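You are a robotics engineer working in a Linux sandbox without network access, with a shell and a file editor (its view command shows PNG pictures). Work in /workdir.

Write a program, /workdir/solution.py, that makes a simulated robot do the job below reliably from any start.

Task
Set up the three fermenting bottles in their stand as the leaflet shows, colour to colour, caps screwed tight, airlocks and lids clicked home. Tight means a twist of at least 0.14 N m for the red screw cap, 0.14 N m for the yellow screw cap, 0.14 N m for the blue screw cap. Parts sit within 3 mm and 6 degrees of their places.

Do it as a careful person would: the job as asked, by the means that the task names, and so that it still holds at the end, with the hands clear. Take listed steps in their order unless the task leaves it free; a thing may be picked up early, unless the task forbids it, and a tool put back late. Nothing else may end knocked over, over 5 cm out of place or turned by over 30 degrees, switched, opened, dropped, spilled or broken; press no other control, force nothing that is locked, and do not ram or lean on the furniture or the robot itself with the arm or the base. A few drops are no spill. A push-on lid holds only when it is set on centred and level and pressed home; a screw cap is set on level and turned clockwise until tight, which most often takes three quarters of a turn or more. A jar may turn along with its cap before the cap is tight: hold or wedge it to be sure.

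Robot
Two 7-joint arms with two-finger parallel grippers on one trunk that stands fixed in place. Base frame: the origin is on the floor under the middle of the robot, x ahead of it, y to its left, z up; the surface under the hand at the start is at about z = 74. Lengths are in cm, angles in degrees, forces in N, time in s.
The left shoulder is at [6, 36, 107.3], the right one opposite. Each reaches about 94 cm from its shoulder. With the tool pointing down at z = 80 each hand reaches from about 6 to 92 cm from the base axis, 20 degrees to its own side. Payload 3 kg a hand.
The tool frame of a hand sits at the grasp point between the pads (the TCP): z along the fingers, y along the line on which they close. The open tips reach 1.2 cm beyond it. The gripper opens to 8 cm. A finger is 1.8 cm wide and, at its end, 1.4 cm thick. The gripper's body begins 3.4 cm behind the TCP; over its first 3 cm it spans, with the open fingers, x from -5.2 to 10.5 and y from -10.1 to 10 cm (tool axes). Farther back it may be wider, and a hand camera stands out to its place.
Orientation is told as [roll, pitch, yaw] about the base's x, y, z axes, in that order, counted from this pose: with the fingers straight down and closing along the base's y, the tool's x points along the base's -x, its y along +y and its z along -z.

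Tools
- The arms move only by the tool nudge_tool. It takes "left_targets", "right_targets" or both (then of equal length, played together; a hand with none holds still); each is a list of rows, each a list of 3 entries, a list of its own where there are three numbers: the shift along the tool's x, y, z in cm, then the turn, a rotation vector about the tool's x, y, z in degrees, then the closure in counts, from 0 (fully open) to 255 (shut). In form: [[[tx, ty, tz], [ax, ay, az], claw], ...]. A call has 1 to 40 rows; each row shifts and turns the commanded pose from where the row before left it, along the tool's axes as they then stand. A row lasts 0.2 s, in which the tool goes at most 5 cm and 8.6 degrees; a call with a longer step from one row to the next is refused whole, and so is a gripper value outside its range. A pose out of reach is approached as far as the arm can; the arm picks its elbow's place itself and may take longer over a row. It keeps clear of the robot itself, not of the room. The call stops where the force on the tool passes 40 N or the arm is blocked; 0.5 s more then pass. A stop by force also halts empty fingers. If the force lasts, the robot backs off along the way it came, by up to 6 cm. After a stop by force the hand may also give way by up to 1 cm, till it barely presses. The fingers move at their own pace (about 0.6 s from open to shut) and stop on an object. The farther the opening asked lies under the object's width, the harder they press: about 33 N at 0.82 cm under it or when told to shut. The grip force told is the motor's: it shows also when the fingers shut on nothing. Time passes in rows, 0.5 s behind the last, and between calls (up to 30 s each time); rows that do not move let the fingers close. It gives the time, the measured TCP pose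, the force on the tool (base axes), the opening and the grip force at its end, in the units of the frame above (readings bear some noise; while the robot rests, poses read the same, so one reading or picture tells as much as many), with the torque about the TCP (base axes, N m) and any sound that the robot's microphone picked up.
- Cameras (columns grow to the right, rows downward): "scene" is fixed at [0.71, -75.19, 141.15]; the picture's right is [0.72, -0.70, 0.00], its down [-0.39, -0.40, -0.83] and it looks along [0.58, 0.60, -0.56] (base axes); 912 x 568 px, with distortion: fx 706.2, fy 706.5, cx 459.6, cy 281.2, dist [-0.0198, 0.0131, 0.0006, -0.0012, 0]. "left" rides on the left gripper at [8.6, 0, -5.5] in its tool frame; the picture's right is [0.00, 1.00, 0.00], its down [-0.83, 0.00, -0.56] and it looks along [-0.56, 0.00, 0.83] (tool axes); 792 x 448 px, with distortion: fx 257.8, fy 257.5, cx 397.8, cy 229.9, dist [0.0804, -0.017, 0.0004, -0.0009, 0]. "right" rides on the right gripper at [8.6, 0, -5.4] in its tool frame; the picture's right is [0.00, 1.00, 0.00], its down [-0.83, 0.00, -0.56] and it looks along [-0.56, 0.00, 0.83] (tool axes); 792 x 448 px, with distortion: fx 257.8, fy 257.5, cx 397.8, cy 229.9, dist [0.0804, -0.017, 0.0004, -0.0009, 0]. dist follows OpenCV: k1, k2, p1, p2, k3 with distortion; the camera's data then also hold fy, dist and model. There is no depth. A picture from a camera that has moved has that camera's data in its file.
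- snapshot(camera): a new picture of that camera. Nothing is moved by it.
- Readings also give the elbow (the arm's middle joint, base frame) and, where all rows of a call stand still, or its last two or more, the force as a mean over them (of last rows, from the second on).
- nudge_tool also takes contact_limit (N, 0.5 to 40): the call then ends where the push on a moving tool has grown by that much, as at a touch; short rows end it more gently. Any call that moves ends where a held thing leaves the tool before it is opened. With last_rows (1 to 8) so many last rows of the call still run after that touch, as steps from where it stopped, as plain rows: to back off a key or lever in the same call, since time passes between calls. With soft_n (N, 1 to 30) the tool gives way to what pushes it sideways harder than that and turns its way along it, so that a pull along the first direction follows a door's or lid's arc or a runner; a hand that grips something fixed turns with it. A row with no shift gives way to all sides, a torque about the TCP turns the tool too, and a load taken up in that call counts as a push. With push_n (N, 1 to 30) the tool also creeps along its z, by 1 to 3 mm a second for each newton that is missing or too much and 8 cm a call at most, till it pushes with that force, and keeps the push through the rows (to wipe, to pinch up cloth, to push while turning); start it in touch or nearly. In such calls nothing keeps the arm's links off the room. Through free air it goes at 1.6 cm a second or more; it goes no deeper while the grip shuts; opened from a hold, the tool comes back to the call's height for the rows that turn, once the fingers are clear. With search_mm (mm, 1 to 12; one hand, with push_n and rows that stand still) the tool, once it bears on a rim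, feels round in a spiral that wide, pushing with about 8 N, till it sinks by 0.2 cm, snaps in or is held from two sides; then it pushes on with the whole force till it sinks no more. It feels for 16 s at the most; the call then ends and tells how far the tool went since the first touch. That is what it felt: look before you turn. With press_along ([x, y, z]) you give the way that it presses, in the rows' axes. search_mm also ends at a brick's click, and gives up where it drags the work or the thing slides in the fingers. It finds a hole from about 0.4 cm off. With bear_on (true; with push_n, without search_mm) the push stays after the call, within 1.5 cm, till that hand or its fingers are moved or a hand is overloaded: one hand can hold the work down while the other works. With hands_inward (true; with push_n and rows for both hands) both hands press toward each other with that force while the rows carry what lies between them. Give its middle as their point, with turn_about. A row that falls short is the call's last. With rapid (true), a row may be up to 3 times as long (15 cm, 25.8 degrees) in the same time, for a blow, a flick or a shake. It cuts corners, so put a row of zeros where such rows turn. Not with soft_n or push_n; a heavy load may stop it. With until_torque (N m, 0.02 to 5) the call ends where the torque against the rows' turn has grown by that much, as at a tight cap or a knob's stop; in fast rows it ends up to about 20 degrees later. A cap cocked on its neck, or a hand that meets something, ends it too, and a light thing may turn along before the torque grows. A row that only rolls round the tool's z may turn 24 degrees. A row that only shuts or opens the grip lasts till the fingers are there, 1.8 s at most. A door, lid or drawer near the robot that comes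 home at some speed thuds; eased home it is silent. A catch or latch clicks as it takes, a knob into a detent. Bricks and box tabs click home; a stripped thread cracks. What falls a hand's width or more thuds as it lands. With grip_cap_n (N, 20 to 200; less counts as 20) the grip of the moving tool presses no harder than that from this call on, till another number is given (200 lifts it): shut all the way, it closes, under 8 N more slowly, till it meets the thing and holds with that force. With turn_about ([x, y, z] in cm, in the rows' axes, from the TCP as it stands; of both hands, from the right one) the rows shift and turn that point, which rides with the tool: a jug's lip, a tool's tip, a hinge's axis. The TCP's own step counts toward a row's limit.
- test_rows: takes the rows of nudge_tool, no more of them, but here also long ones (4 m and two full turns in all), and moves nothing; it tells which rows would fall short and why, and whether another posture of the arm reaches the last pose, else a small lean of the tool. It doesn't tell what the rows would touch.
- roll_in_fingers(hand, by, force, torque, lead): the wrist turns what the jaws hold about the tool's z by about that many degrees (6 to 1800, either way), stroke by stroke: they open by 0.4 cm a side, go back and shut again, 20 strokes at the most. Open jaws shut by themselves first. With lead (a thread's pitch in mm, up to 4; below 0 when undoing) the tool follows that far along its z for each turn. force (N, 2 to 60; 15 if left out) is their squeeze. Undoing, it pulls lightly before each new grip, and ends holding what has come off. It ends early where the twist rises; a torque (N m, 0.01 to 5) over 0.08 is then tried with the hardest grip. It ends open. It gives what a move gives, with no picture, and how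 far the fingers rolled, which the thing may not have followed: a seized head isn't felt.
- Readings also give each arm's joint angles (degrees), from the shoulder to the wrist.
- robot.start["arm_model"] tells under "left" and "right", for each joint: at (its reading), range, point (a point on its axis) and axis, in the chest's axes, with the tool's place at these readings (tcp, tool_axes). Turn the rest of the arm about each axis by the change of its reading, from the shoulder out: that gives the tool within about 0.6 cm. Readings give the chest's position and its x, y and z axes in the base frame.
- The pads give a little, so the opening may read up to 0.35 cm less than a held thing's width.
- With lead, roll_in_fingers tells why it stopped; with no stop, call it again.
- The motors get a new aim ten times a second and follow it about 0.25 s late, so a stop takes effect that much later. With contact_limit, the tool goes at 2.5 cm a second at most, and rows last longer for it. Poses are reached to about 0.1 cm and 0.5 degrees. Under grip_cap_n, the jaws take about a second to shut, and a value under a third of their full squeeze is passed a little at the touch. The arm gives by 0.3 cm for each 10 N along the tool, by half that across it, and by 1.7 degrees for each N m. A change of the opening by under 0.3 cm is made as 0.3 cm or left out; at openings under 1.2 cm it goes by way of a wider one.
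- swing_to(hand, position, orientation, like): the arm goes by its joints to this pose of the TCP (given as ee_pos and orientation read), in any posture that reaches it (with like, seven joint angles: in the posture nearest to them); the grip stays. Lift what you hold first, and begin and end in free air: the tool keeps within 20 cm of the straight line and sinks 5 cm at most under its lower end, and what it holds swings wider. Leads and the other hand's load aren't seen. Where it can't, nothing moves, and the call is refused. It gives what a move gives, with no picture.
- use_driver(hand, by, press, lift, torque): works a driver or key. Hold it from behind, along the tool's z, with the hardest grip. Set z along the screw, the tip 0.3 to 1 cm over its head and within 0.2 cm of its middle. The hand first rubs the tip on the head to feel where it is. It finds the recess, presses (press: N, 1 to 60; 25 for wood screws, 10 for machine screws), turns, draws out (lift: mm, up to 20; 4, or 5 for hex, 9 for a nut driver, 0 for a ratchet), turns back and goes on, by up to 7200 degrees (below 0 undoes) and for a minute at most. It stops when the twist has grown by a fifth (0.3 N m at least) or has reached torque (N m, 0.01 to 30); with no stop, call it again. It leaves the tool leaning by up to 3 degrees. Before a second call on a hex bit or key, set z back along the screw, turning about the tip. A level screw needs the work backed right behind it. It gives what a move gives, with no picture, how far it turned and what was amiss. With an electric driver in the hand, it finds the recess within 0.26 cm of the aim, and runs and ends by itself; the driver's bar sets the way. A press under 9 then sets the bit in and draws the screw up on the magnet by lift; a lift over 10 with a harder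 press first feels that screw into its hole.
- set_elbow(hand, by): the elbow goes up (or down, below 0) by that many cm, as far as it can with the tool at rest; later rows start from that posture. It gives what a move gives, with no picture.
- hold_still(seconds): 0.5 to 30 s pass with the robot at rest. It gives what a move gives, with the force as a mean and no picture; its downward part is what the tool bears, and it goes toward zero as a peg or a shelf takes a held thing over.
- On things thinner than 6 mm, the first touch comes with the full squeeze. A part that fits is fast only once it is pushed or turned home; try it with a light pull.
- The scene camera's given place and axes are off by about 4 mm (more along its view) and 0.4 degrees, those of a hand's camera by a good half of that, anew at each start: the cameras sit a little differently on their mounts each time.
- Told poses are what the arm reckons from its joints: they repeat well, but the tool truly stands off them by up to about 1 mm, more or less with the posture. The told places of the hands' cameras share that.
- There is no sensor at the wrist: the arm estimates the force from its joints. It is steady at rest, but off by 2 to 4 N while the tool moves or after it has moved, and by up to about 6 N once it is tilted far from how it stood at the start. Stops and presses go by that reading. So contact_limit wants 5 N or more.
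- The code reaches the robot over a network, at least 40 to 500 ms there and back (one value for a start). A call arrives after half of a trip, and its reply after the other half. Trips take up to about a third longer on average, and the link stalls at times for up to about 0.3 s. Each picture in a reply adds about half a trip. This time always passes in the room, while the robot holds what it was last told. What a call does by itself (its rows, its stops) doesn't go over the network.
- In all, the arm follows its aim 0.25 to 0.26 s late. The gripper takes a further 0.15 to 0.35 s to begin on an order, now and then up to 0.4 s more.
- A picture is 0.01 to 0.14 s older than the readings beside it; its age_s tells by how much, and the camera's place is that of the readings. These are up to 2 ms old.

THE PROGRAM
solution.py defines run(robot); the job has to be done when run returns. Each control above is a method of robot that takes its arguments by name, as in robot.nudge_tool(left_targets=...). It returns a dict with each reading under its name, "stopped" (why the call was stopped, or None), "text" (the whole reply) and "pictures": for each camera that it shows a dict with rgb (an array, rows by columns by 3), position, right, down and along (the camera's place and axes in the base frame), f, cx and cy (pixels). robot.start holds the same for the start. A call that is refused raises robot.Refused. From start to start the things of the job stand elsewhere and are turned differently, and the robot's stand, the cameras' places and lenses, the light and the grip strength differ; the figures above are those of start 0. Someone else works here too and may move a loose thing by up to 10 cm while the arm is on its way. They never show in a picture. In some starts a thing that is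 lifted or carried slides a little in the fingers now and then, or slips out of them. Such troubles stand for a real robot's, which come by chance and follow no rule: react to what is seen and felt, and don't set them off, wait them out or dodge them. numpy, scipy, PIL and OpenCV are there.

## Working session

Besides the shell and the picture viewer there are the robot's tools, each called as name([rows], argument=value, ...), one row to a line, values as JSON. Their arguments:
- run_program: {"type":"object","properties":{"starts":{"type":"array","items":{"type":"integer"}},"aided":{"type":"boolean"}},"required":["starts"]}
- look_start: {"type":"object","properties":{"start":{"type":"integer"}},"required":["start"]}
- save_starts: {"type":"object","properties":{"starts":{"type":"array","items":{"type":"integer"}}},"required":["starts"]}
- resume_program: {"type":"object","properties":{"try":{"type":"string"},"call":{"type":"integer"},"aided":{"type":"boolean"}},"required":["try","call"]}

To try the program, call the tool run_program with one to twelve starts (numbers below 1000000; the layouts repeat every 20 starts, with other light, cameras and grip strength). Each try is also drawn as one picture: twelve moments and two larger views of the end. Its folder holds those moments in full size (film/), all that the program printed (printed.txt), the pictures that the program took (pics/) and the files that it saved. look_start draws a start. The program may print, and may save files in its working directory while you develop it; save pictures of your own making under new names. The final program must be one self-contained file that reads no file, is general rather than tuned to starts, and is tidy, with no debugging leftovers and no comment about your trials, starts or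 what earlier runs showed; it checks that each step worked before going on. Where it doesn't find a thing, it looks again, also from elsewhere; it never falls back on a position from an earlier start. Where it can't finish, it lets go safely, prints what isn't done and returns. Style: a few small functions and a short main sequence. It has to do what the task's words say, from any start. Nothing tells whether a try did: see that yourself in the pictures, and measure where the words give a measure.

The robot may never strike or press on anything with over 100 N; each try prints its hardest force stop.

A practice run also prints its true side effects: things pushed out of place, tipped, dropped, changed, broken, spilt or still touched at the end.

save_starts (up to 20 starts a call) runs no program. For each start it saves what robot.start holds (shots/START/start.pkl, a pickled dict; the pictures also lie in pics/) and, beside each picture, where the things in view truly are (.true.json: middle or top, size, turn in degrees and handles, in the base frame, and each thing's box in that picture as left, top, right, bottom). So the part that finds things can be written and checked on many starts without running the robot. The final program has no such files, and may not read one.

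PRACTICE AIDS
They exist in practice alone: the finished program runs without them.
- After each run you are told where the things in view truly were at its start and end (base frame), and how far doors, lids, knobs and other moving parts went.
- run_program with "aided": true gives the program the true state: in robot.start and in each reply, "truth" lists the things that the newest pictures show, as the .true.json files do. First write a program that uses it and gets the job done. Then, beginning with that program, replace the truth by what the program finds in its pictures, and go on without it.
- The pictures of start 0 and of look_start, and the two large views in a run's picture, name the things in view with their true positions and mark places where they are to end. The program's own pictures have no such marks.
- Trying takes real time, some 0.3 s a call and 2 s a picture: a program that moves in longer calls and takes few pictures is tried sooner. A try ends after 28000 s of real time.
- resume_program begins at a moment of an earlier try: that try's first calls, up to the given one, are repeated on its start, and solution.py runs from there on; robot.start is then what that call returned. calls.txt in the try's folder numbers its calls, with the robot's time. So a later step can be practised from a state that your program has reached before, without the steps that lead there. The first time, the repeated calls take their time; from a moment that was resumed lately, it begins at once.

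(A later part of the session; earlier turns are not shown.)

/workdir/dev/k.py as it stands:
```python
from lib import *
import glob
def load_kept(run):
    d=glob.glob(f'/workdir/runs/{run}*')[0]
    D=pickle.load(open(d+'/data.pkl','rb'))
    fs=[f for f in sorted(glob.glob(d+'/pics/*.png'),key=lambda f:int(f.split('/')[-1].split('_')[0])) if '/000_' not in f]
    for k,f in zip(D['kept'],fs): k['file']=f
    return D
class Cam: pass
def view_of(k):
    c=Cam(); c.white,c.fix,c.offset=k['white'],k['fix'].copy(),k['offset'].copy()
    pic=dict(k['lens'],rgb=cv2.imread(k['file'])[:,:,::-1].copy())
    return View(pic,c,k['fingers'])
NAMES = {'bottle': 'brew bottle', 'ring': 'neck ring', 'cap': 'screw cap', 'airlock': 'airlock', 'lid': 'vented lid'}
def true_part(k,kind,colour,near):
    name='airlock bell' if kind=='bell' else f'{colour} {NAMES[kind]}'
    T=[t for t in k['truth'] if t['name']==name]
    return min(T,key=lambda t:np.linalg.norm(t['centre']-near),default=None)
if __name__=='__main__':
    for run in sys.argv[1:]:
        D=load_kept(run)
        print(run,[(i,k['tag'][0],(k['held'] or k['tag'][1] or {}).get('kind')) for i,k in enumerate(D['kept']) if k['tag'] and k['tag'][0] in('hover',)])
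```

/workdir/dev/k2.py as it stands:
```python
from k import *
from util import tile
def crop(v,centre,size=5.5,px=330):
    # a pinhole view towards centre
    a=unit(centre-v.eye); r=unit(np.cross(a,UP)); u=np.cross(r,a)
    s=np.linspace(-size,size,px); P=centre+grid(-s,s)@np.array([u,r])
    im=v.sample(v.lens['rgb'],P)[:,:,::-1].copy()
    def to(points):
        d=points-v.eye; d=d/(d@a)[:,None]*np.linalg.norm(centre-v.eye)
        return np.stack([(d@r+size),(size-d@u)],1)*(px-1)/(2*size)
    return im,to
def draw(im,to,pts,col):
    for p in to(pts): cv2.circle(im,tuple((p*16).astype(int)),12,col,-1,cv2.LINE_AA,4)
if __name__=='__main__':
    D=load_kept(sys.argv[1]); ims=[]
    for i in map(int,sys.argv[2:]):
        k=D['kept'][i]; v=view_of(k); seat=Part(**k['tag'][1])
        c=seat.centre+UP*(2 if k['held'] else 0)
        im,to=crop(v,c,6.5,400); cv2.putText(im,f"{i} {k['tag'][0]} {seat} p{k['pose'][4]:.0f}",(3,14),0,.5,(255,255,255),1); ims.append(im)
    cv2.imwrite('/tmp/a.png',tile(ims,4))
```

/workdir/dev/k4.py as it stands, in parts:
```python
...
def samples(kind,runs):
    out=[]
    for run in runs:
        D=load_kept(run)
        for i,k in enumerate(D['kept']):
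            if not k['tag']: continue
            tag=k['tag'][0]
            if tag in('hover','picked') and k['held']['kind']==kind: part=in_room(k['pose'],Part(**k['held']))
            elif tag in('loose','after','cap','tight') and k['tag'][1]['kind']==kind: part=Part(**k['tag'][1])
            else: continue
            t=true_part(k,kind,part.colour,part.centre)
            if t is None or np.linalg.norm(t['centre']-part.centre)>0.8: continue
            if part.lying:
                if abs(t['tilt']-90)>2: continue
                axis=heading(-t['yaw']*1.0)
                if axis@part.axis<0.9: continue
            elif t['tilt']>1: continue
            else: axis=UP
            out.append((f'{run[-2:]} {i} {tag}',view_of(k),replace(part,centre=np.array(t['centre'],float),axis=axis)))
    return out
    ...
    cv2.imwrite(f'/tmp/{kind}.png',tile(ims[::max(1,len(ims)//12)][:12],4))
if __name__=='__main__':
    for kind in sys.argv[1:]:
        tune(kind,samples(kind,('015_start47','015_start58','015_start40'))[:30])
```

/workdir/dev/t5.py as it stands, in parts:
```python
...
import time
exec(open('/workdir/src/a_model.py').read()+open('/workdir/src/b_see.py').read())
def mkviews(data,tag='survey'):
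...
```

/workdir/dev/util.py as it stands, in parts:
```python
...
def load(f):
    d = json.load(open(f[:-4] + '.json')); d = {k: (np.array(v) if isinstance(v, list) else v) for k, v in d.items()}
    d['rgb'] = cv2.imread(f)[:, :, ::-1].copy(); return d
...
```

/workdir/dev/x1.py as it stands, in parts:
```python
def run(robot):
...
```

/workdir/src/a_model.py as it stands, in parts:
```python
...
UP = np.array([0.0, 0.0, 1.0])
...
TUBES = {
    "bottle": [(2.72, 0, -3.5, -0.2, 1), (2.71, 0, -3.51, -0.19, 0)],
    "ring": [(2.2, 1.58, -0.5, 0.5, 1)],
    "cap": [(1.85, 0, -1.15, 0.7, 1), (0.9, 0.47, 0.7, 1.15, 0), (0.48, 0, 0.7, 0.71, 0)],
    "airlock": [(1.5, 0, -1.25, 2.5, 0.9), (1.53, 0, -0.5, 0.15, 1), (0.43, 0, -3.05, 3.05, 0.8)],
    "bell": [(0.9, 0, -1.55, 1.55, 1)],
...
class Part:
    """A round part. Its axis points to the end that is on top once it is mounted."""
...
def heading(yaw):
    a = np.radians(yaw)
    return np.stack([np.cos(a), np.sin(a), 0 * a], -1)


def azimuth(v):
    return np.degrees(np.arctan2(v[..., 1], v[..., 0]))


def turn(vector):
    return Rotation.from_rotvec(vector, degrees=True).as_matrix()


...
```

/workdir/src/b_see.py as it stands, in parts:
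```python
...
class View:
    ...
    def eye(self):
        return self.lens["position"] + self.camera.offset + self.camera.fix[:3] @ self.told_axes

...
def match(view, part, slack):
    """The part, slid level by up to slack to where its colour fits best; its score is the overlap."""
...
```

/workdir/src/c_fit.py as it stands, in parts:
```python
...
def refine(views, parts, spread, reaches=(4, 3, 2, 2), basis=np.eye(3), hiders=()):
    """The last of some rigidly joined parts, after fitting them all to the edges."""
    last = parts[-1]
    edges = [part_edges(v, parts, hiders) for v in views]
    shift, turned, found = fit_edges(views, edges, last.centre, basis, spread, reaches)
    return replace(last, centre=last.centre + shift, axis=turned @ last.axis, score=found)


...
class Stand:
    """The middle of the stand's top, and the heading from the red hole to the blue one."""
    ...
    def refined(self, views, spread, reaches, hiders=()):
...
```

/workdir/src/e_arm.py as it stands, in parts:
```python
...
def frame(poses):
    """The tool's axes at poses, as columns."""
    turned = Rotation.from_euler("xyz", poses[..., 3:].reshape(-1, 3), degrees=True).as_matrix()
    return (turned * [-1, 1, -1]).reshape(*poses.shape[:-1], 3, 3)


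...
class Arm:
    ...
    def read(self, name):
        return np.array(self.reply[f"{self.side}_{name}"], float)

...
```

View /tmp/airlock.png

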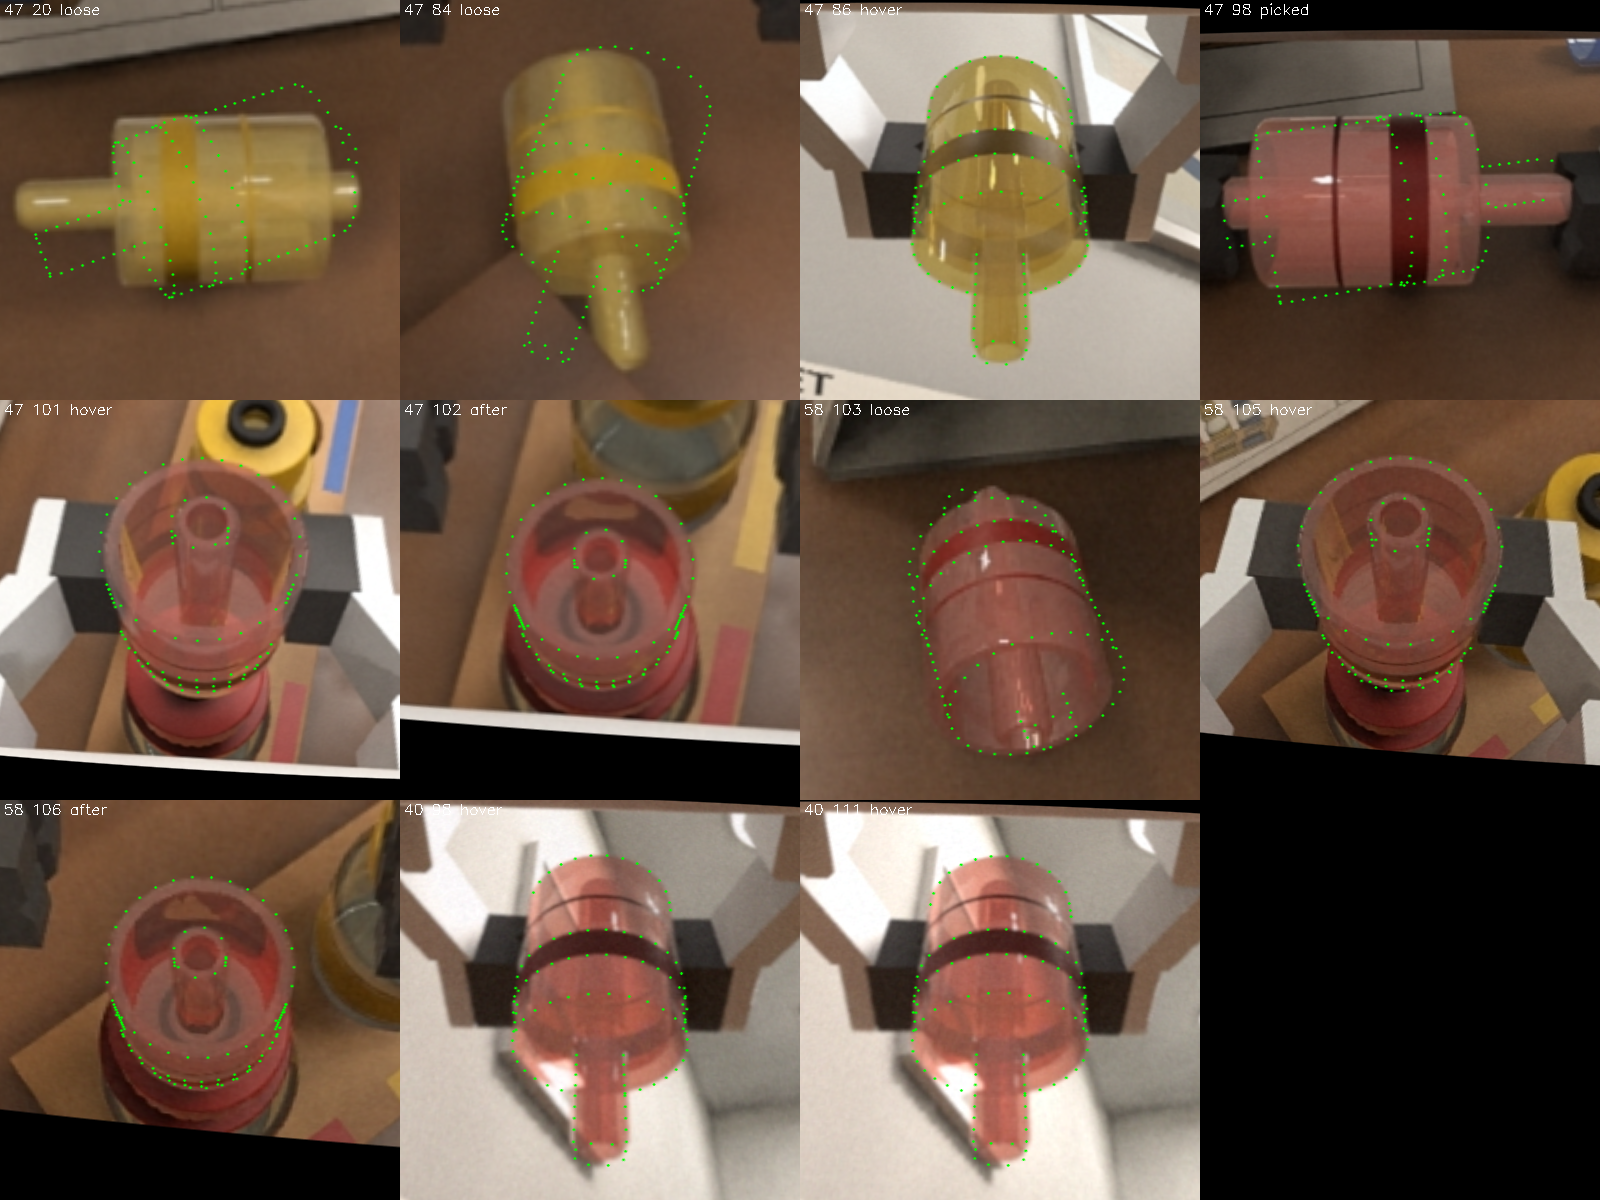

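```bash
cd /workdir/dev && python - <<'EOF'
s=open('k4.py').read()
s=s.replace("""            if t is None or np.linalg.norm(t['centre']-part.centre)>0.8: continue
""","""            if t is None and kind=='airlock' and tag=='hover': t=dict(centre=part.centre,tilt=0)
            if t is None or np.linalg.norm(t['centre']-part.centre)>0.8: continue
""").replace("""                axis=heading(-t['yaw']*1.0)
                if axis@part.axis<0.9: continue
""","""                v=view_of(k); rough=max((match(v,replace(part,axis=turn(a*UP)@part.axis),1.5) for a in range(-30,31,10)),key=lambda p:p.score)
                axis=refine([v],[rough],[.2,.2,1e-3,1e-3,1e-3,5],(5,4,3,2)).axis; print(azimuth(axis).round(1),t['yaw'],end='; ')
""").replace("[:30])","[:40])").replace("if __name__=='__main__':\n","if __name__=='__main__':\n    TUBES['airlock']=[(1.5,1.28,-1.0,2.45,.9),(1.5,0,-1.2,-1.0,.9),(1.52,0,-.42,.16,1),(1.51,0,1.06,1.12,1),(.43,.25,-3.0,3.05,.8)]\n")
open('k4.py','w').write(s)
EOF
export OMP_NUM_THREADS=1; time python k4.py airlock
```

```text
-100.6 79.0; -100.3 -1.0; -31.8 58.0; -31.4 58.0; 72.4 -107.0; 72.1 -86.0; -119.2 150.0; -150.6 152.0; -93.8 85.0; -63.2 -4.0; 161.9 -18.0; 155.3 -114.0; -90.0 180.0; -122.1 -180.0; -90.1 180.0; -90.0 -180.0; -60.0 -150.0; -60.2 -148.0; airlock 32 pictures
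[[ 1.496  1.359 -0.954  2.31 ]
 [ 1.5    0.    -1.173 -1.07 ]
 [ 1.521  0.    -0.416  0.174]
 [ 1.52   0.     1.085  1.085]
 [ 0.396  0.308 -3.033  3.073]]
shifts mean [0.004 0.027 0.028] sd [0.082 0.073 0.06 ]
{np.str_('0hii'): (393, 0.36), np.str_('0hio'): (720, 0.58), np.str_('0loi'): (55, 0.5), np.str_('0loo'): (485, 0.36), np.str_('0side'): (481, 0.77), np.str_('1hio'): (509, 0.43), np.str_('1loo'): (743, 0.59), np.str_('1side'): (104, 0.73), np.str_('2hio'): (502, 0.76), np.str_('2loo'): (520, 0.8), np.str_('2side'): (115, 0.71), np.str_('3hio'): (479, 0.77), np.str_('3loo'): (479, 0.77), np.str_('3side'): (72, 0.81), np.str_('4hii'): (432, 0.47), np.str_('4hio'): (468, 0.57), np.str_('4loi'): (576, 0.64), np.str_('4loo'): (695, 0.43), np.str_('4side'): (595, 0.57)}
real	0m24.712s
user	0m24.330s
sys	0m0.384s
```

View /tmp/airlock.png

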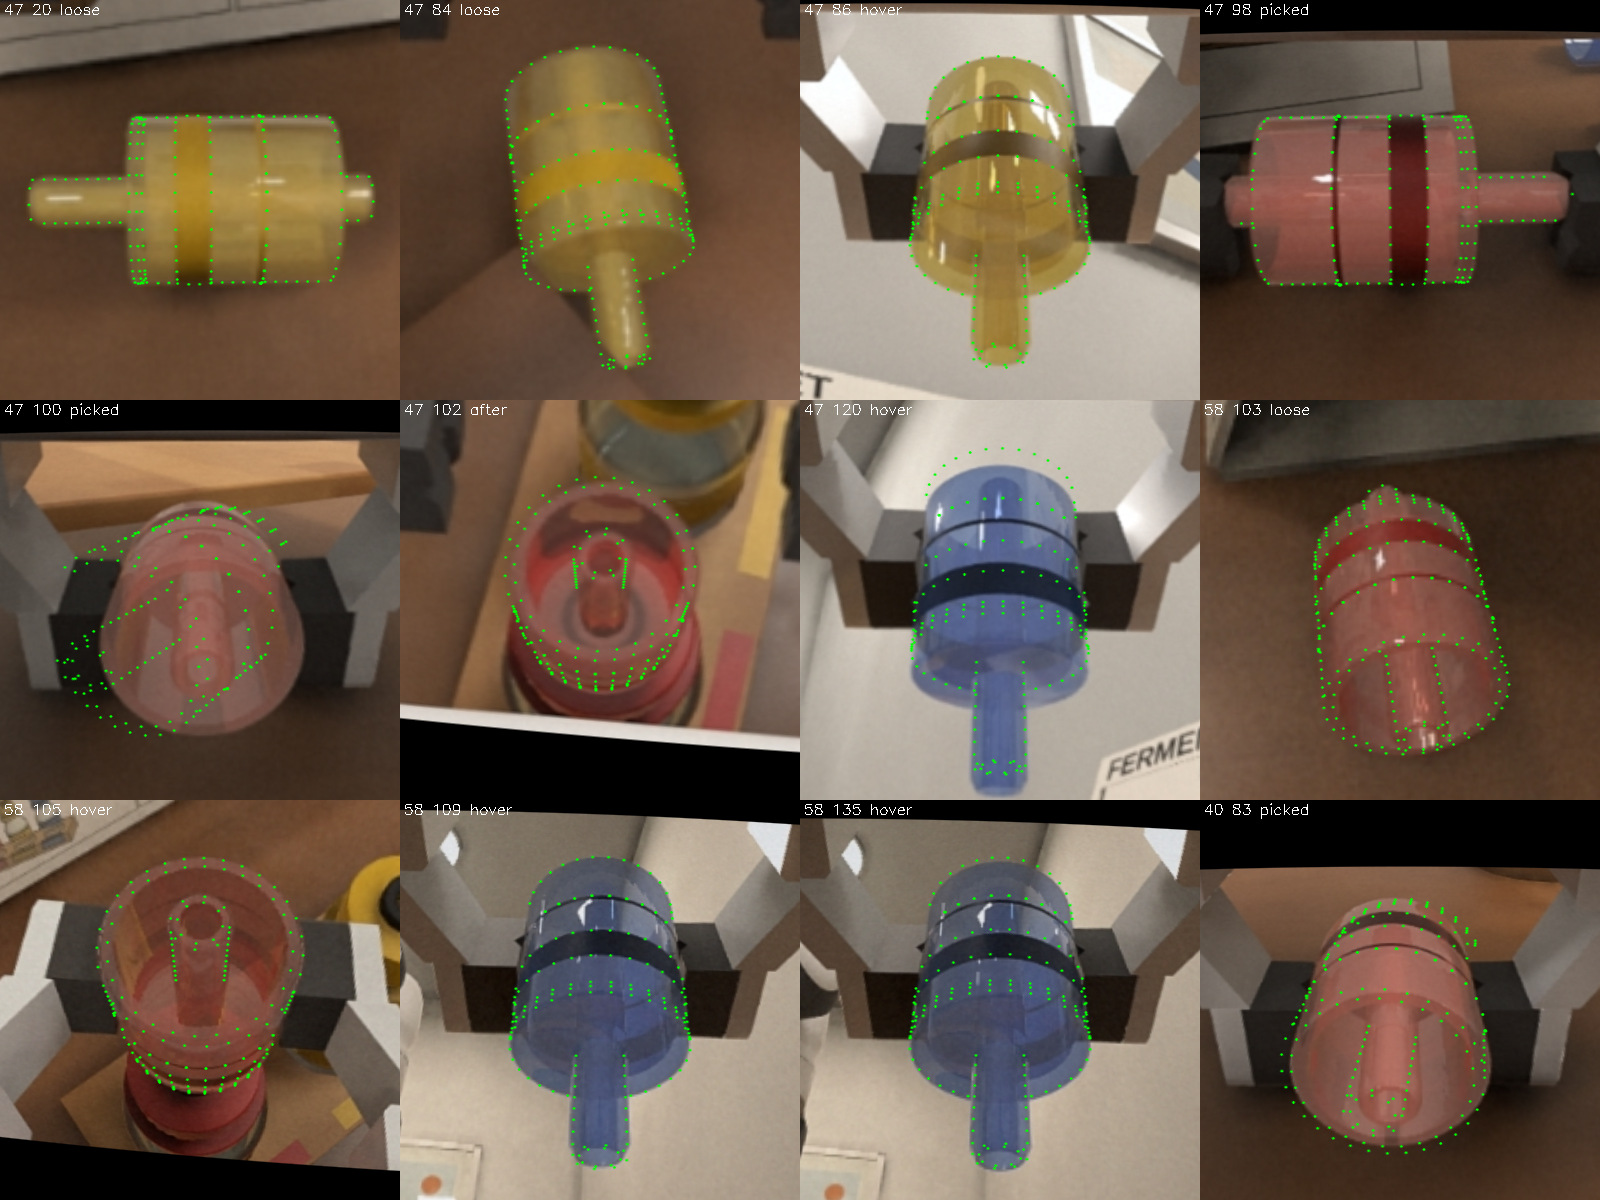

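```bash
cd /workdir/dev && python - <<'EOF'
s=open('k4.py').read()
s=s.replace("for a in range(-30,31,10))","for a in (range(-30,31,10) if tag=='loose' else [0]))").replace("; print(azimuth(axis).round(1),t['yaw'],end='; ')","")
s=s.replace("[(1.5,1.28,-1.0,2.45,.9),(1.5,0,-1.2,-1.0,.9),(1.52,0,-.42,.16,1),(1.51,0,1.06,1.12,1),(.43,.25,-3.0,3.05,.8)]","[(1.5,0,-1.17,2.31,.9),(1.25,0,2.3,2.32,.9),(1.52,0,-.42,.17,1),(1.52,0,1.06,1.11,1),(.41,0,-3.0,-1.17,.8),(.46,.27,2.31,3.05,.8)]")
s=s.replace("            out.append((f'{run","            if (run[-2:],i) in(('47',120),('47',133)): continue\n            out.append((f'{run")
open('k4.py','w').write(s)
EOF
export OMP_NUM_THREADS=1; time python k4.py airlock; grep -n -E "FIT.*airlock|PICKED.*airlock|HOVER.*airlock" ../runs/015_start4*/log.txt | cut -d: -f3- | cut -c1-190
```

```text
airlock 30 pictures
[[ 1.495  0.    -1.192  2.295]
 [ 1.249  0.     2.375  2.376]
 [ 1.521  0.    -0.427  0.162]
 [ 1.518  0.     1.072  1.072]
 [ 0.398  0.    -3.009 -1.21 ]
 [ 0.377  0.279  2.31   3.068]]
shifts mean [0.024 0.023 0.03 ] sd [0.078 0.084 0.046]
{np.str_('0hio'): (714, 0.7), np.str_('0loo'): (693, 0.72), np.str_('0side'): (498, 0.83), np.str_('1hio'): (453, 0.6), np.str_('1loo'): (452, 0.61), np.str_('1side'): (48, 0.65), np.str_('2hio'): (459, 0.93), np.str_('2loo'): (495, 0.93), np.str_('2side'): (100, 0.79), np.str_('3hio'): (444, 0.85), np.str_('3loo'): (444, 0.85), np.str_('3side'): (68, 0.81), np.str_('4hio'): (272, 0.63), np.str_('4loo'): (612, 0.63), np.str_('4side'): (290, 0.64), np.str_('5hii'): (432, 0.57), np.str_('5hio'): (468, 0.7), np.str_('5side'): (84, 0.7)}
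FIT red airlock moved [-0.1   0.15 -0.  ] scores 0.84 0.76 fine-rough [ 0.02 -0.06 -0.  ] az 160.0 162.0 true-est [-0.11  0.01  0.  ] tilt 90 yaw -18.0
PICKED red airlock true-est [-0.11  0.03  0.  ] tilt 90 yaw -114.0 
FIT red airlock moved [-0.19 -0.11 -0.  ] scores 0.86 0.64 fine-rough [-0.04 -0.1  -0.  ] az -90.0 -90.0 true-est [-0.11  0.01  0.  ] tilt 90 yaw 180.0
PICKED red airlock true-est [-0.03  0.01 -0.  ] tilt 90 yaw -180.0 
FIT red airlock moved [-0.06 -0.19 -0.  ] scores 0.85 0.77 fine-rough [-0.03 -0.02 -0.  ] az -100.0 -90.0 true-est [-0.09  0.24  0.  ] tilt 90 yaw 180.0
PICKED red airlock true-est [-0.06  0.24  0.  ] tilt 90 yaw -180.0 
HOVER red airlock true-est [-0.12  0.06 -0.43] tilt 0 yaw 122.0 seat true-est [-0.11  0.16  3.3 ] tilt 0 yaw 122.0
FIT red airlock moved [-0.05  0.01 -0.  ] scores 0.83 0.75 fine-rough [ 0.03 -0.14 -0.  ] az -60.0 -60.0 true-est [-0.14  0.14  0.  ] tilt 90 yaw -150.0
PICKED red airlock true-est [-0.08  0.22  0.1 ] tilt 91 yaw -148.0 
HOVER red airlock true-est [-0.09  0.09 -0.43] tilt 1 yaw 128.0 seat true-est [-0.11  0.06  3.4 ] tilt 1 yaw 128.0
FIT blue airlock moved [-0.28  0.14 -0.  ] scores 0.9 0.81 fine-rough [ 0.06 -0.01 -0.  ] az 160.0 158.0 ?
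PICKED blue airlock ? 
HOVER blue airlock ? seat ?
FIT yellow airlock moved [ 0.08  0.03 -0.  ] scores 0.9 0.82 fine-rough [ 0.04 -0.11 -0.  ] az -100.0 -101.0 true-est [ 0.01 -0.1   0.  ] tilt 90 yaw 79.0
PICKED yellow airlock true-est [ 0.   -0.05  0.  ] tilt 90 yaw 0.0 
FIT yellow airlock moved [ 0.1   0.02 -0.  ] scores 0.87 0.73 fine-rough [ 0.  -0.1 -0. ] az -40.0 -32.0 true-est [ 0.   -0.11  0.  ] tilt 90 yaw 58.0
PICKED yellow airlock true-est [-0.   -0.11 -0.  ] tilt 90 yaw 58.0 
HOVER yellow airlock true-est [-0.05 -0.03  0.12] tilt 0 yaw 72.0 seat true-est [-0.15  0.03  3.9 ] tilt 0 yaw 72.0
FIT red airlock moved [0.16 0.06 0.  ] scores 0.84 0.8 fine-rough [-0.02  0.08  0.  ] az 80.0 72.0 true-est [-0.04  0.   -0.  ] tilt 90 yaw -107.0
PICKED red airlock true-est [-0.03 -0.07 -0.  ] tilt 90 yaw -86.0 
FIT red airlock moved [-0.28  0.17 -0.  ] scores 0.82 0.72 fine-rough [-0.02  0.02 -0.  ] az -120.0 -120.0 true-est [ 0.08 -0.17  0.  ] tilt 90 yaw 150.0
PICKED red airlock true-est [-0.05 -0.06 -0.  ] tilt 90 yaw 152.0 
HOVER red airlock true-est [ 0.05 -0.06  0.03] tilt 1 yaw 113.0 seat true-est [-0.06  0.03  3.8 ] tilt 1 yaw 113.0
FIT blue airlock moved [ 0.03  0.15 -0.  ] scores 0.92 0.73 fine-rough [ 0.03  0.15 -0.  ] az 80.0 79.0 ?
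PICKED blue airlock ? 
FIT blue airlock moved [ 0.16  0.11 -0.  ] scores 0.92 0.81 fine-rough [-0.11 -0.03 -0.  ] az 120.0 120.0 ?
PICKED blue airlock ? 
HOVER blue airlock ? seat ?
FIT blue airlock moved [-0.04  0.08  0.  ] scores 0.91 0.81 fine-rough [-0.04 -0.07  0.  ] az 180.0 180.0 ?
PICKED blue airlock ? 
HOVER blue airlock ? seat ?
FIT blue airlock moved [-0.07 -0.02 -0.  ] scores 0.91 0.81 fine-rough [-0.07 -0.02 -0.  ] az 180.0 180.0 ?
PICKED blue airlock ? 
HOVER blue airlock ? seat ?
real	0m27.763s
user	0m27.496s
sys	0m0.272s
```

View /tmp/airlock.png

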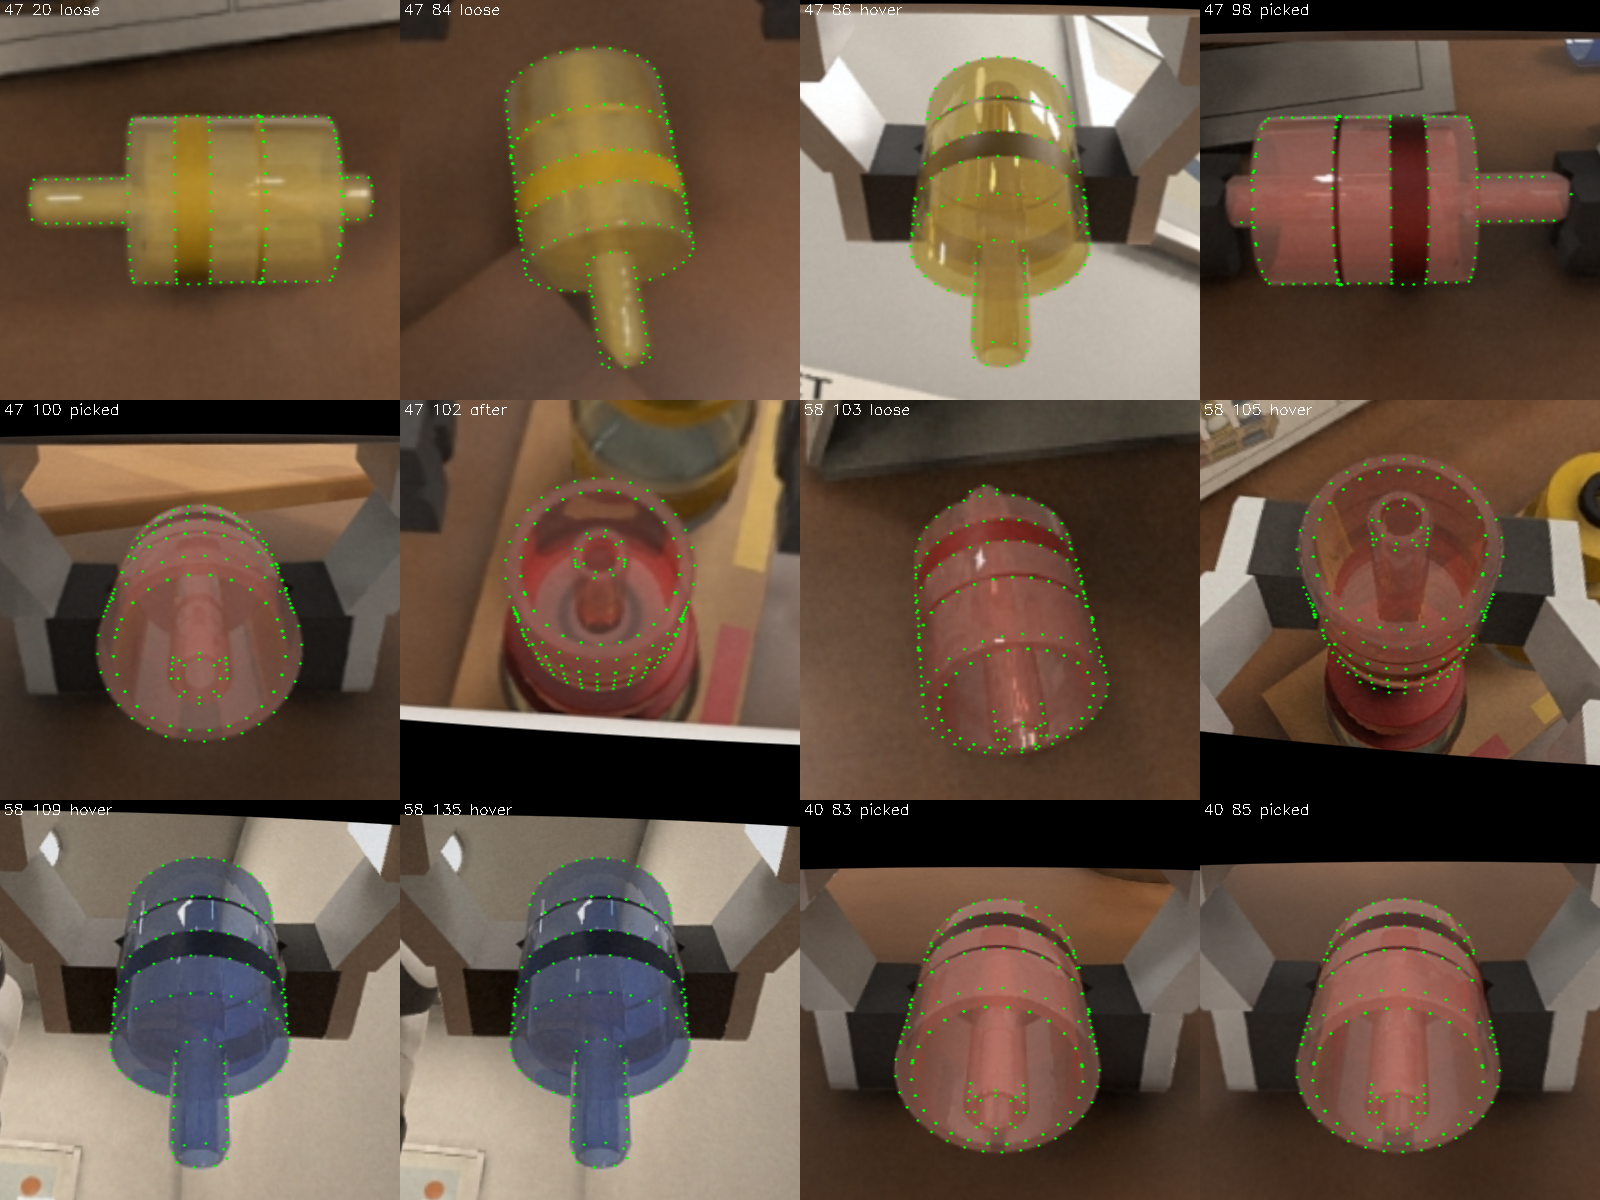

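```bash
cd /workdir && grep -h WORLD runs/015_start*/log.txt | cut -c1-420; grep -h -E "^HOVER|^IN " runs/015_start40/log.txt | cut -c1-170; grep -n -B12 -A8 "HOVER red airlock" runs/015_start40/log.txt | head -40 | cut -c1-220
```

```text
WORLD Stand(top=array([66.34,  0.82, 77.  ]), yaw=np.float64(-70.06634742049506), score=0.0) [0.96, 0.97] [(array([ 0.2 ,  0.1 , -0.41,  0.08,  0.15, -0.02]), array([ 0.  , -0.04,  0.13])), (array([-0.09, -0.05,  0.36, -0.24,  0.12, -0.26]), array([-0.  ,  0.04,  0.03]))] [ 77.5 -27.   74.   77.5  16.5  74. ] [96.5 96.5] 18 cpu 14.732468432
WORLD Stand(top=array([ 56.95, -15.93,  77.  ]), yaw=np.float64(-90.05755567892673), score=0.0) [0.97, 0.97] [(array([ 0.1 , -0.08, -0.25,  0.09,  0.12, -0.05]), array([-0.04, -0.03,  0.08])), (array([ 0.15,  0.14, -0.28, -0.03,  0.06, -0.14]), array([ 0.04,  0.03, -0.04]))] [ 72.5 -38.   74.   72.5   6.   74. ] [92. 92.] 18 cpu 15.185419058
WORLD Stand(top=array([55.7 ,  5.39, 77.  ]), yaw=np.float64(-88.7067532852646), score=0.0) [0.97, 0.97] [(array([-0.03,  0.18, -0.03, -0.03, -0.06, -0.03]), array([-0.02,  0.03,  0.12])), (array([ 0.27,  0.04,  0.04, -0.12,  0.14,  0.1 ]), array([ 0.02, -0.03,  0.06]))] [ 72.5 -22.5  74.   72.5  21.   74. ] [92. 92.] 18 cpu 14.641951189
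HOVER yellow bottle true-est [-0.09  0.11  0.05] tilt 0 yaw -104.0 seat true-est [-0.04 -0.02  4.  ] tilt 0 yaw -104.0
IN yellow bottle true-est [-0.07  0.16  0.02] tilt 0 yaw -104.0 seat true-est [-0.04  0.08  0.  ] tilt 0 yaw -104.0
HOVER red bottle true-est [-0.15  0.26 -0.01] tilt 0 yaw 52.0 seat true-est [-0.11  0.26  4.  ] tilt 0 yaw 52.0
IN red bottle true-est [-0.11  0.23  0.02] tilt 0 yaw 52.0 seat true-est [-0.11  0.26  0.  ] tilt 0 yaw 52.0
HOVER blue bottle true-est [-0.08  0.21  0.07] tilt 0 yaw 34.0 seat true-est [0.03 0.2  4.2 ] tilt 0 yaw 34.0
IN blue bottle true-est [-0.1   0.17  0.02] tilt 0 yaw 33.0 seat true-est [-0.07  0.1   0.  ] tilt 0 yaw 33.0
HOVER red ring true-est [-0.16  0.23 -0.02] tilt 0 yaw 160.0 seat true-est [-0.11  0.26  4.8 ] tilt 0 yaw 160.0
IN red ring true-est [-0.11  0.25 -0.  ] tilt 0 yaw 160.0 seat true-est [-0.11  0.26  0.  ] tilt 0 yaw 160.0
HOVER blue ring true-est [-0.02  0.18 -0.06] tilt 0 yaw -52.0 seat true-est [0.03 0.2  5.  ] tilt 0 yaw -52.0
IN blue ring true-est [ 0.01  0.21 -0.03] tilt 0 yaw -52.0 seat true-est [0.03 0.2  0.  ] tilt 0 yaw -52.0
HOVER red cap true-est [-0.1   0.23 -0.01] tilt 0 yaw -81.0 seat true-est [-0.11  0.26  3.5 ] tilt 0 yaw -81.0
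IN red cap true-est [-0.14  0.13  0.  ] tilt 0 yaw -81.0 seat true-est [-0.11  0.16  0.4 ] tilt 0 yaw -81.0
HOVER blue cap ? seat ?
IN blue cap ? seat ?
HOVER red airlock true-est [-0.12  0.06 -0.43] tilt 0 yaw 122.0 seat true-est [-0.11  0.16  3.3 ] tilt 0 yaw 122.0
HOVER red airlock true-est [-0.09  0.09 -0.43] tilt 1 yaw 128.0 seat true-est [-0.11  0.06  3.4 ] tilt 1 yaw 128.0
HOVER blue airlock ? seat ?
IN blue airlock ? seat ?
HOVER white bell true-est [-0.05 -0.03 -0.  ] tilt 0 yaw 113.0 seat true-est [-0.07  0.    5.  ] tilt 0 yaw 113.0
IN white bell true-est [-0.04  0.04 -0.05] tilt 0 yaw 113.0 seat true-est [0.03 0.   0.1 ] tilt 0 yaw 113.0
HOVER blue lid ? seat ?
IN blue lid ? seat ?
622-   #585 717.8 l [ 56.1   19.48  81.52  -0.1   12.   -99.8 ] miss [ 0.07  0.12 -0.04] F [ 0.8 -0.4  0. ] w 3.99    
623-   picture 96
624-FIT red airlock moved [-0.06 -0.19 -0.  ] scores 0.85 0.77 fine-rough [-0.03 -0.02 -0.  ] az -100.0 -90.0 true-est [-0.09  0.24  0.  ] tilt 90 yaw 180.0
625-   #587 718.9 l [ 56.12  19.24  80.59   0.    12.   -90.1 ] miss [0.03 0.08 0.03] F [0.7 0.  0.6] w 3.99    
626-   #588 722.1 l [ 56.15  19.19  75.57  -0.1   12.   -90.2 ] miss [0.06 0.03 0.01] F [ 0.4 -1.1  0.7] w 3.99 c   
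627-   #589 723.3 l [ 56.15  19.2   75.57  -0.1   12.   -90.2 ] miss [0.04 0.03 0.01] F [ 0.5 -0.7  0.9] w 2.88    
628-PICKED red airlock true-est [-0.06  0.24  0.  ] tilt 90 yaw -180.0 
629-   picture 97
630-   #591 724.4 l [ 56.13  19.26  81.51  -0.1   12.   -90.2 ] miss [ 0.01  0.08 -0.05] F [ 0.1 -0.5 -1.1] w 2.88    true-est [-0.04  0.18 -0.04] tilt 90 yaw -180.0
631-   #594 726.0 l [ 56.06  19.25  98.97  -0.1   12.   -90.2 ] miss [-0.06  0.05 -0.03] F [-1.  -0.3 -1. ] w 2.88    true-est [0.03 0.19 0.  ] tilt 90 yaw 180.0
632-   #595 729.0 l [ 63.63   8.46  99.03   0.5  -78.1  -70.6 ] miss [0.05 0.06 0.03] F [0.2 0.1 0. ] w 2.88    true-est [-0.16  0.   -0.37] tilt 0 yaw 122.0
633-   #596 730.0 l [ 63.59   8.5   94.19   0.6  -77.9  -70.3 ] miss [ 0.01  0.1  -0.07] F [-0.1 -2.  -0.1] w 2.88    true-est [-0.12  0.06 -0.43] tilt 0 yaw 122.0
634:HOVER red airlock true-est [-0.12  0.06 -0.43] tilt 0 yaw 122.0 seat true-est [-0.11  0.16  3.3 ] tilt 0 yaw 122.0
635-   picture 98
636-   #598 730.9 l [ 63.56   8.41  92.85   0.6  -77.9  -70.3 ] miss [-0.02  0.01 -0.01] F [ 0.8 -1.2  0.4] w 2.88    true-est [-0.09  0.05 -0.39] tilt 0 yaw 122.0
637-   #599 732.9 l [ 63.64   8.41  90.23   0.7  -77.9  -70.4 ] miss [0.06 0.01 0.02] F [ 0.3 -1.3 -0.9] w 2.88 c   true-est [-0.07  0.05 -0.37] tilt 0 yaw 122.0
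638-   #600 733.9 l [ 63.63   8.39  89.97   0.6  -77.9  -70.3 ] miss [ 0.03 -0.02  0.01] F [-0.2 -1.7  1. ] w 2.88    true-est [-0.06  0.07 -0.41] tilt 0 yaw 122.0
639-   #601 734.9 l [ 63.64   8.39  89.71   0.6  -77.9  -70.3 ] miss [ 0.03 -0.01 -0.01] F [ 0.7 -0.9  0.6] w 2.88    true-est [-0.07  0.07 -0.35] tilt 0 yaw 122.0
640-   #602 735.8 l [ 63.63   8.39  89.48   0.6  -77.9  -70.3 ] miss [ 0.01 -0.01  0.02] F [ 0.3 -0.5 -0.2] w 2.88    true-est [-0.06  0.07 -0.42] tilt 0 yaw 122.0
641-   #603 736.8 l [ 63.62   8.38  89.24   0.7  -77.9  -70.3 ] miss [-0.   -0.02  0.02] F [ 0.9 -1.3 -0.5] w 2.88    true-est [-0.05  0.08 -0.38] tilt 0 yaw 122.0
642-   #604 737.8 l [ 63.64   8.37  89.     0.7  -77.9  -70.4 ] miss [ 0.02 -0.02  0.02] F [ 0.6 -2.2 -0.3] w 2.88    true-est [-0.07  0.09 -0.44] tilt 0 yaw 122.0
--
692-   #657 803.3 l [ 56.34  19.42  81.52  -0.4   12.1  -59.9 ] miss [ 0.01  0.08 -0.04] F [ 1.5  0.2 -0.5] w 3.96    
693-   picture 109
694-FIT red airlock moved [-0.05  0.01 -0.  ] scores 0.83 0.75 fine-rough [ 0.03 -0.14 -0.  ] az -60.0 -60.0 true-est [-0.14  0.14  0.  ] tilt 90 yaw -150.0
695-   #659 804.4 l [ 56.33  19.41  80.65   0.1   12.2  -60.3 ] miss [0.05 0.06 0.09] F [ 1.6 -0.7  0. ] w 3.96    
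696-   #660 807.6 l [ 56.37  19.44  75.55   0.1   12.2  -60.3 ] miss [ 0.09  0.09 -0.01] F [ 0.  -0.8  0.5] w 3.96 c   
697-   #661 809.5 l [ 56.31  19.39  75.53   0.1   12.2  -60.3 ] miss [ 0.    0.02 -0.03] F [ 0.6 -0.3 -0.3] w 2.91    
698-PICKED red airlock true-est [-0.08  0.22  0.1 ] tilt 91 yaw -148.0 
699-   picture 110
700-   #663 810.7 l [ 56.27  19.4   81.58   0.1   12.2  -60.3 ] miss [-0.04  0.02  0.03] F [-0.3  0.2 -1.8] w 2.91    true-est [-0.14  0.21  0.15] tilt 91 yaw -148.0
701-   #666 812.3 l [ 56.2   19.38  98.98   0.1   12.2  -60.3 ] miss [-0.1  -0.01 -0.02] F [ 1.2 -0.4 -1.1] w 2.91    true-est [-0.17  0.13  0.05] tilt 91 yaw -148.0
702-   #667 815.4 l [ 63.59   8.37  99.02   0.8  -77.8  -70.7 ] miss [-0.01  0.    0.02] F [ 0.4 -0.4 -0.2] w 2.91    true-est [-0.11  0.16 -0.35] tilt 1 yaw 128.0
703-   #668 816.4 l [ 63.57   8.34  94.3    0.9  -77.9  -70.8 ] miss [-0.03 -0.03  0.03] F [ 1.2 -1.8  0.5] w 2.91    true-est [-0.09  0.09 -0.43] tilt 1 yaw 128.0
704:HOVER red airlock true-est [-0.09  0.09 -0.43] tilt 1 yaw 128.0 seat true-est [-0.11  0.06  3.4 ] tilt 1 yaw 128.0
705-   picture 111
706-   #670 817.3 l [ 63.61   8.37  92.86   0.9  -77.9  -70.7 ] miss [ 0.01  0.   -0.01] F [ 1.  -1.   0.4] w 2.91    true-est [-0.13  0.16 -0.39] tilt 1 yaw 128.0
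707-   #671 819.3 l [ 63.6    8.34  90.28   0.8  -77.9  -70.7 ] miss [ 0.   -0.03  0.06] F [-0.3  0.2 -0.1] w 2.91 c   true-est [-0.12  0.19 -0.41] tilt 1 yaw 128.0
708-   #672 820.3 l [ 63.6    8.34  89.99   0.8  -77.9  -70.7 ] miss [ 0.   -0.02  0.  ] F [-0.6 -1.3  0.7] w 2.91    true-est [-0.12  0.19 -0.42] tilt 1 yaw 128.0
709-   #673 821.2 l [ 63.6    8.34  89.73   0.9  -77.9  -70.7 ] miss [ 0.   -0.01 -0.01] F [-0.9 -0.9 -0.2] w 2.91    true-est [-0.12  0.19 -0.36] tilt 1 yaw 128.0
```

```bash
cd /workdir && python - <<'EOF'
s=open('src/a_model.py').read()
a=s.index('    "ring": [(2.2'); b=s.index('}\nRADIUS')
s=s[:a]+'''    "ring": [(2.2, 1.57, -0.4, 0.53, 1)],
    "cap": [(1.84, 0, -1.1, 0.68, 1), (0.9, 0.48, 0.68, 1.12, 0), (0.49, 0, 0.68, 0.69, 0)],
    "airlock": [(1.5, 0, -1.19, 2.3, 0.9), (1.25, 0, 2.3, 2.35, 0.9), (1.52, 0, -0.43, 0.16, 1),
                (1.52, 0, 1.06, 1.08, 1), (0.4, 0, -3.02, 3.06, 0.8)],
    "bell": [(0.9, 0, -1.47, 1.53, 1)],
    "lid": [(1.8, 0, -0.92, 1.02, 1)],
'''+s[b:]
open('src/a_model.py','w').write(s)
EOF
cd dev && cat > k5.py <<'EOF'
from k2 import *
np.set_printoptions(precision=2,suppress=True,linewidth=200)
for run in ('015_start40','015_start47','015_start58'):
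    D=load_kept(run); st=Stand(*D['world']['stand'])
    for side in('left','right'):
        cal=[k for k in D['kept'][8:20] if k['side']==side]
        for zs in (.3,.05):
            vs=[view_of(k) for k in cal]; cam=vs[0].camera; cam.fix=np.zeros(6); cam.offset=np.zeros(3)
            for v in vs: v.camera=cam
            own=st.refined(vs,[1,1,zs,1e-3,1e-3,3]+[.2]*6,(14,12,10,8,6,4,3,2,2)); off=st.top-own.top
            A=[];B=[]
            for k in D['kept']:
                if k['side']==side and k['tag'] and k['tag'][0] in('loose','after','cap'):
                    p=Part(**k['tag'][1]); t=true_part(k,p.kind,p.colour,p.centre)
                    if t is None or p.kind in('bottle','airlock') or np.linalg.norm(t['centre']-p.centre)>.8: continue
                    v=view_of(k); v.camera=cam; cam.offset=np.zeros(3)
                    f=refine([v],[replace(p,centre=np.array(t['centre'],float))],[.3,.3,1e-3,1e-3,1e-3,1e-3],(6,5,4,3,2))
                    R=frame(k['pose']); A.append(np.hstack([np.eye(2),R[:2,:2]])); B.append((t['centre']-f.centre)[:2])
            A=np.vstack(A); B=np.hstack(B); x=np.linalg.solve(A.T@A+.05*np.eye(4),A.T@B)
            print(run[-2:],side,zs,'fix',cam.fix,'off',off,'sc',round(own.score,2),'n',len(B)//2,'base err',x[:2],'tool err',x[2:],'rms',(B-A@x).std().round(3))
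EOF
export OMP_NUM_THREADS=1; python k5.py; grep -h "bottle stand" ../runs/015_start40/printed.txt | head -3; python - <<'EOF'
import json
for s in (0,7,18):
    print([t for t in json.load(open(f'/workdir/shots/{s}/pics/000_scene.true.json')) if 'stand' in str(t)][:1])
EOF
```

```text
40 left 0.3 fix [ 0.21  0.1  -0.41  0.07  0.14 -0.02] off [ 0.   -0.04  0.13] sc 0.96 n 7 base err [-0.13  0.11] tool err [-0.03 -0.01] rms 0.022
40 left 0.05 fix [ 0.22  0.12 -0.44  0.07  0.12 -0.03] off [ 0.01 -0.03  0.08] sc 0.96 n 7 base err [-0.13  0.11] tool err [-0.   -0.01] rms 0.023
40 right 0.3 fix [-0.09 -0.05  0.36 -0.24  0.12 -0.26] off [-0.    0.04  0.03] sc 0.97 n 2 base err [-0.06  0.02] tool err [-0.    0.06] rms 0.022
40 right 0.05 fix [-0.09 -0.05  0.36 -0.24  0.12 -0.26] off [-0.    0.04  0.02] sc 0.97 n 2 base err [-0.06  0.02] tool err [0.   0.06] rms 0.021
47 left 0.3 fix [ 0.1  -0.09 -0.25  0.07  0.12 -0.06] off [-0.04 -0.02  0.08] sc 0.97 n 13 base err [ 0.04 -0.09] tool err [-0.01 -0.05] rms 0.041
47 left 0.05 fix [ 0.1  -0.08 -0.27  0.07  0.12 -0.06] off [-0.04 -0.02  0.05] sc 0.97 n 13 base err [ 0.04 -0.09] tool err [ 0.   -0.05] rms 0.041
47 right 0.3 fix [ 0.15  0.14 -0.28 -0.03  0.07 -0.14] off [ 0.04  0.03 -0.04] sc 0.97 n 4 base err [0.12 0.03] tool err [ 0.08 -0.05] rms 0.022
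47 right 0.05 fix [ 0.15  0.13 -0.27 -0.03  0.06 -0.14] off [ 0.04  0.03 -0.03] sc 0.97 n 4 base err [0.12 0.03] tool err [ 0.08 -0.05] rms 0.022
58 left 0.3 fix [-0.03  0.18 -0.03 -0.03 -0.05 -0.03] off [-0.02  0.03  0.12] sc 0.97 n 8 base err [-0.04  0.06] tool err [-0.05 -0.03] rms 0.031
58 left 0.05 fix [-0.02  0.2  -0.05 -0.04 -0.06 -0.03] off [-0.02  0.03  0.08] sc 0.97 n 8 base err [-0.04  0.06] tool err [-0.03 -0.03] rms 0.031
58 right 0.3 fix [ 0.27  0.04  0.04 -0.12  0.14  0.1 ] off [ 0.02 -0.03  0.06] sc 0.97 n 8 base err [-0.05  0.01] tool err [-0.06 -0.02] rms 0.032
58 right 0.05 fix [ 0.26  0.04  0.03 -0.13  0.15  0.1 ] off [ 0.03 -0.03  0.04] sc 0.97 n 8 base err [-0.05  0.01] tool err [-0.05 -0.01] rms 0.032
[]
[]
[]
```

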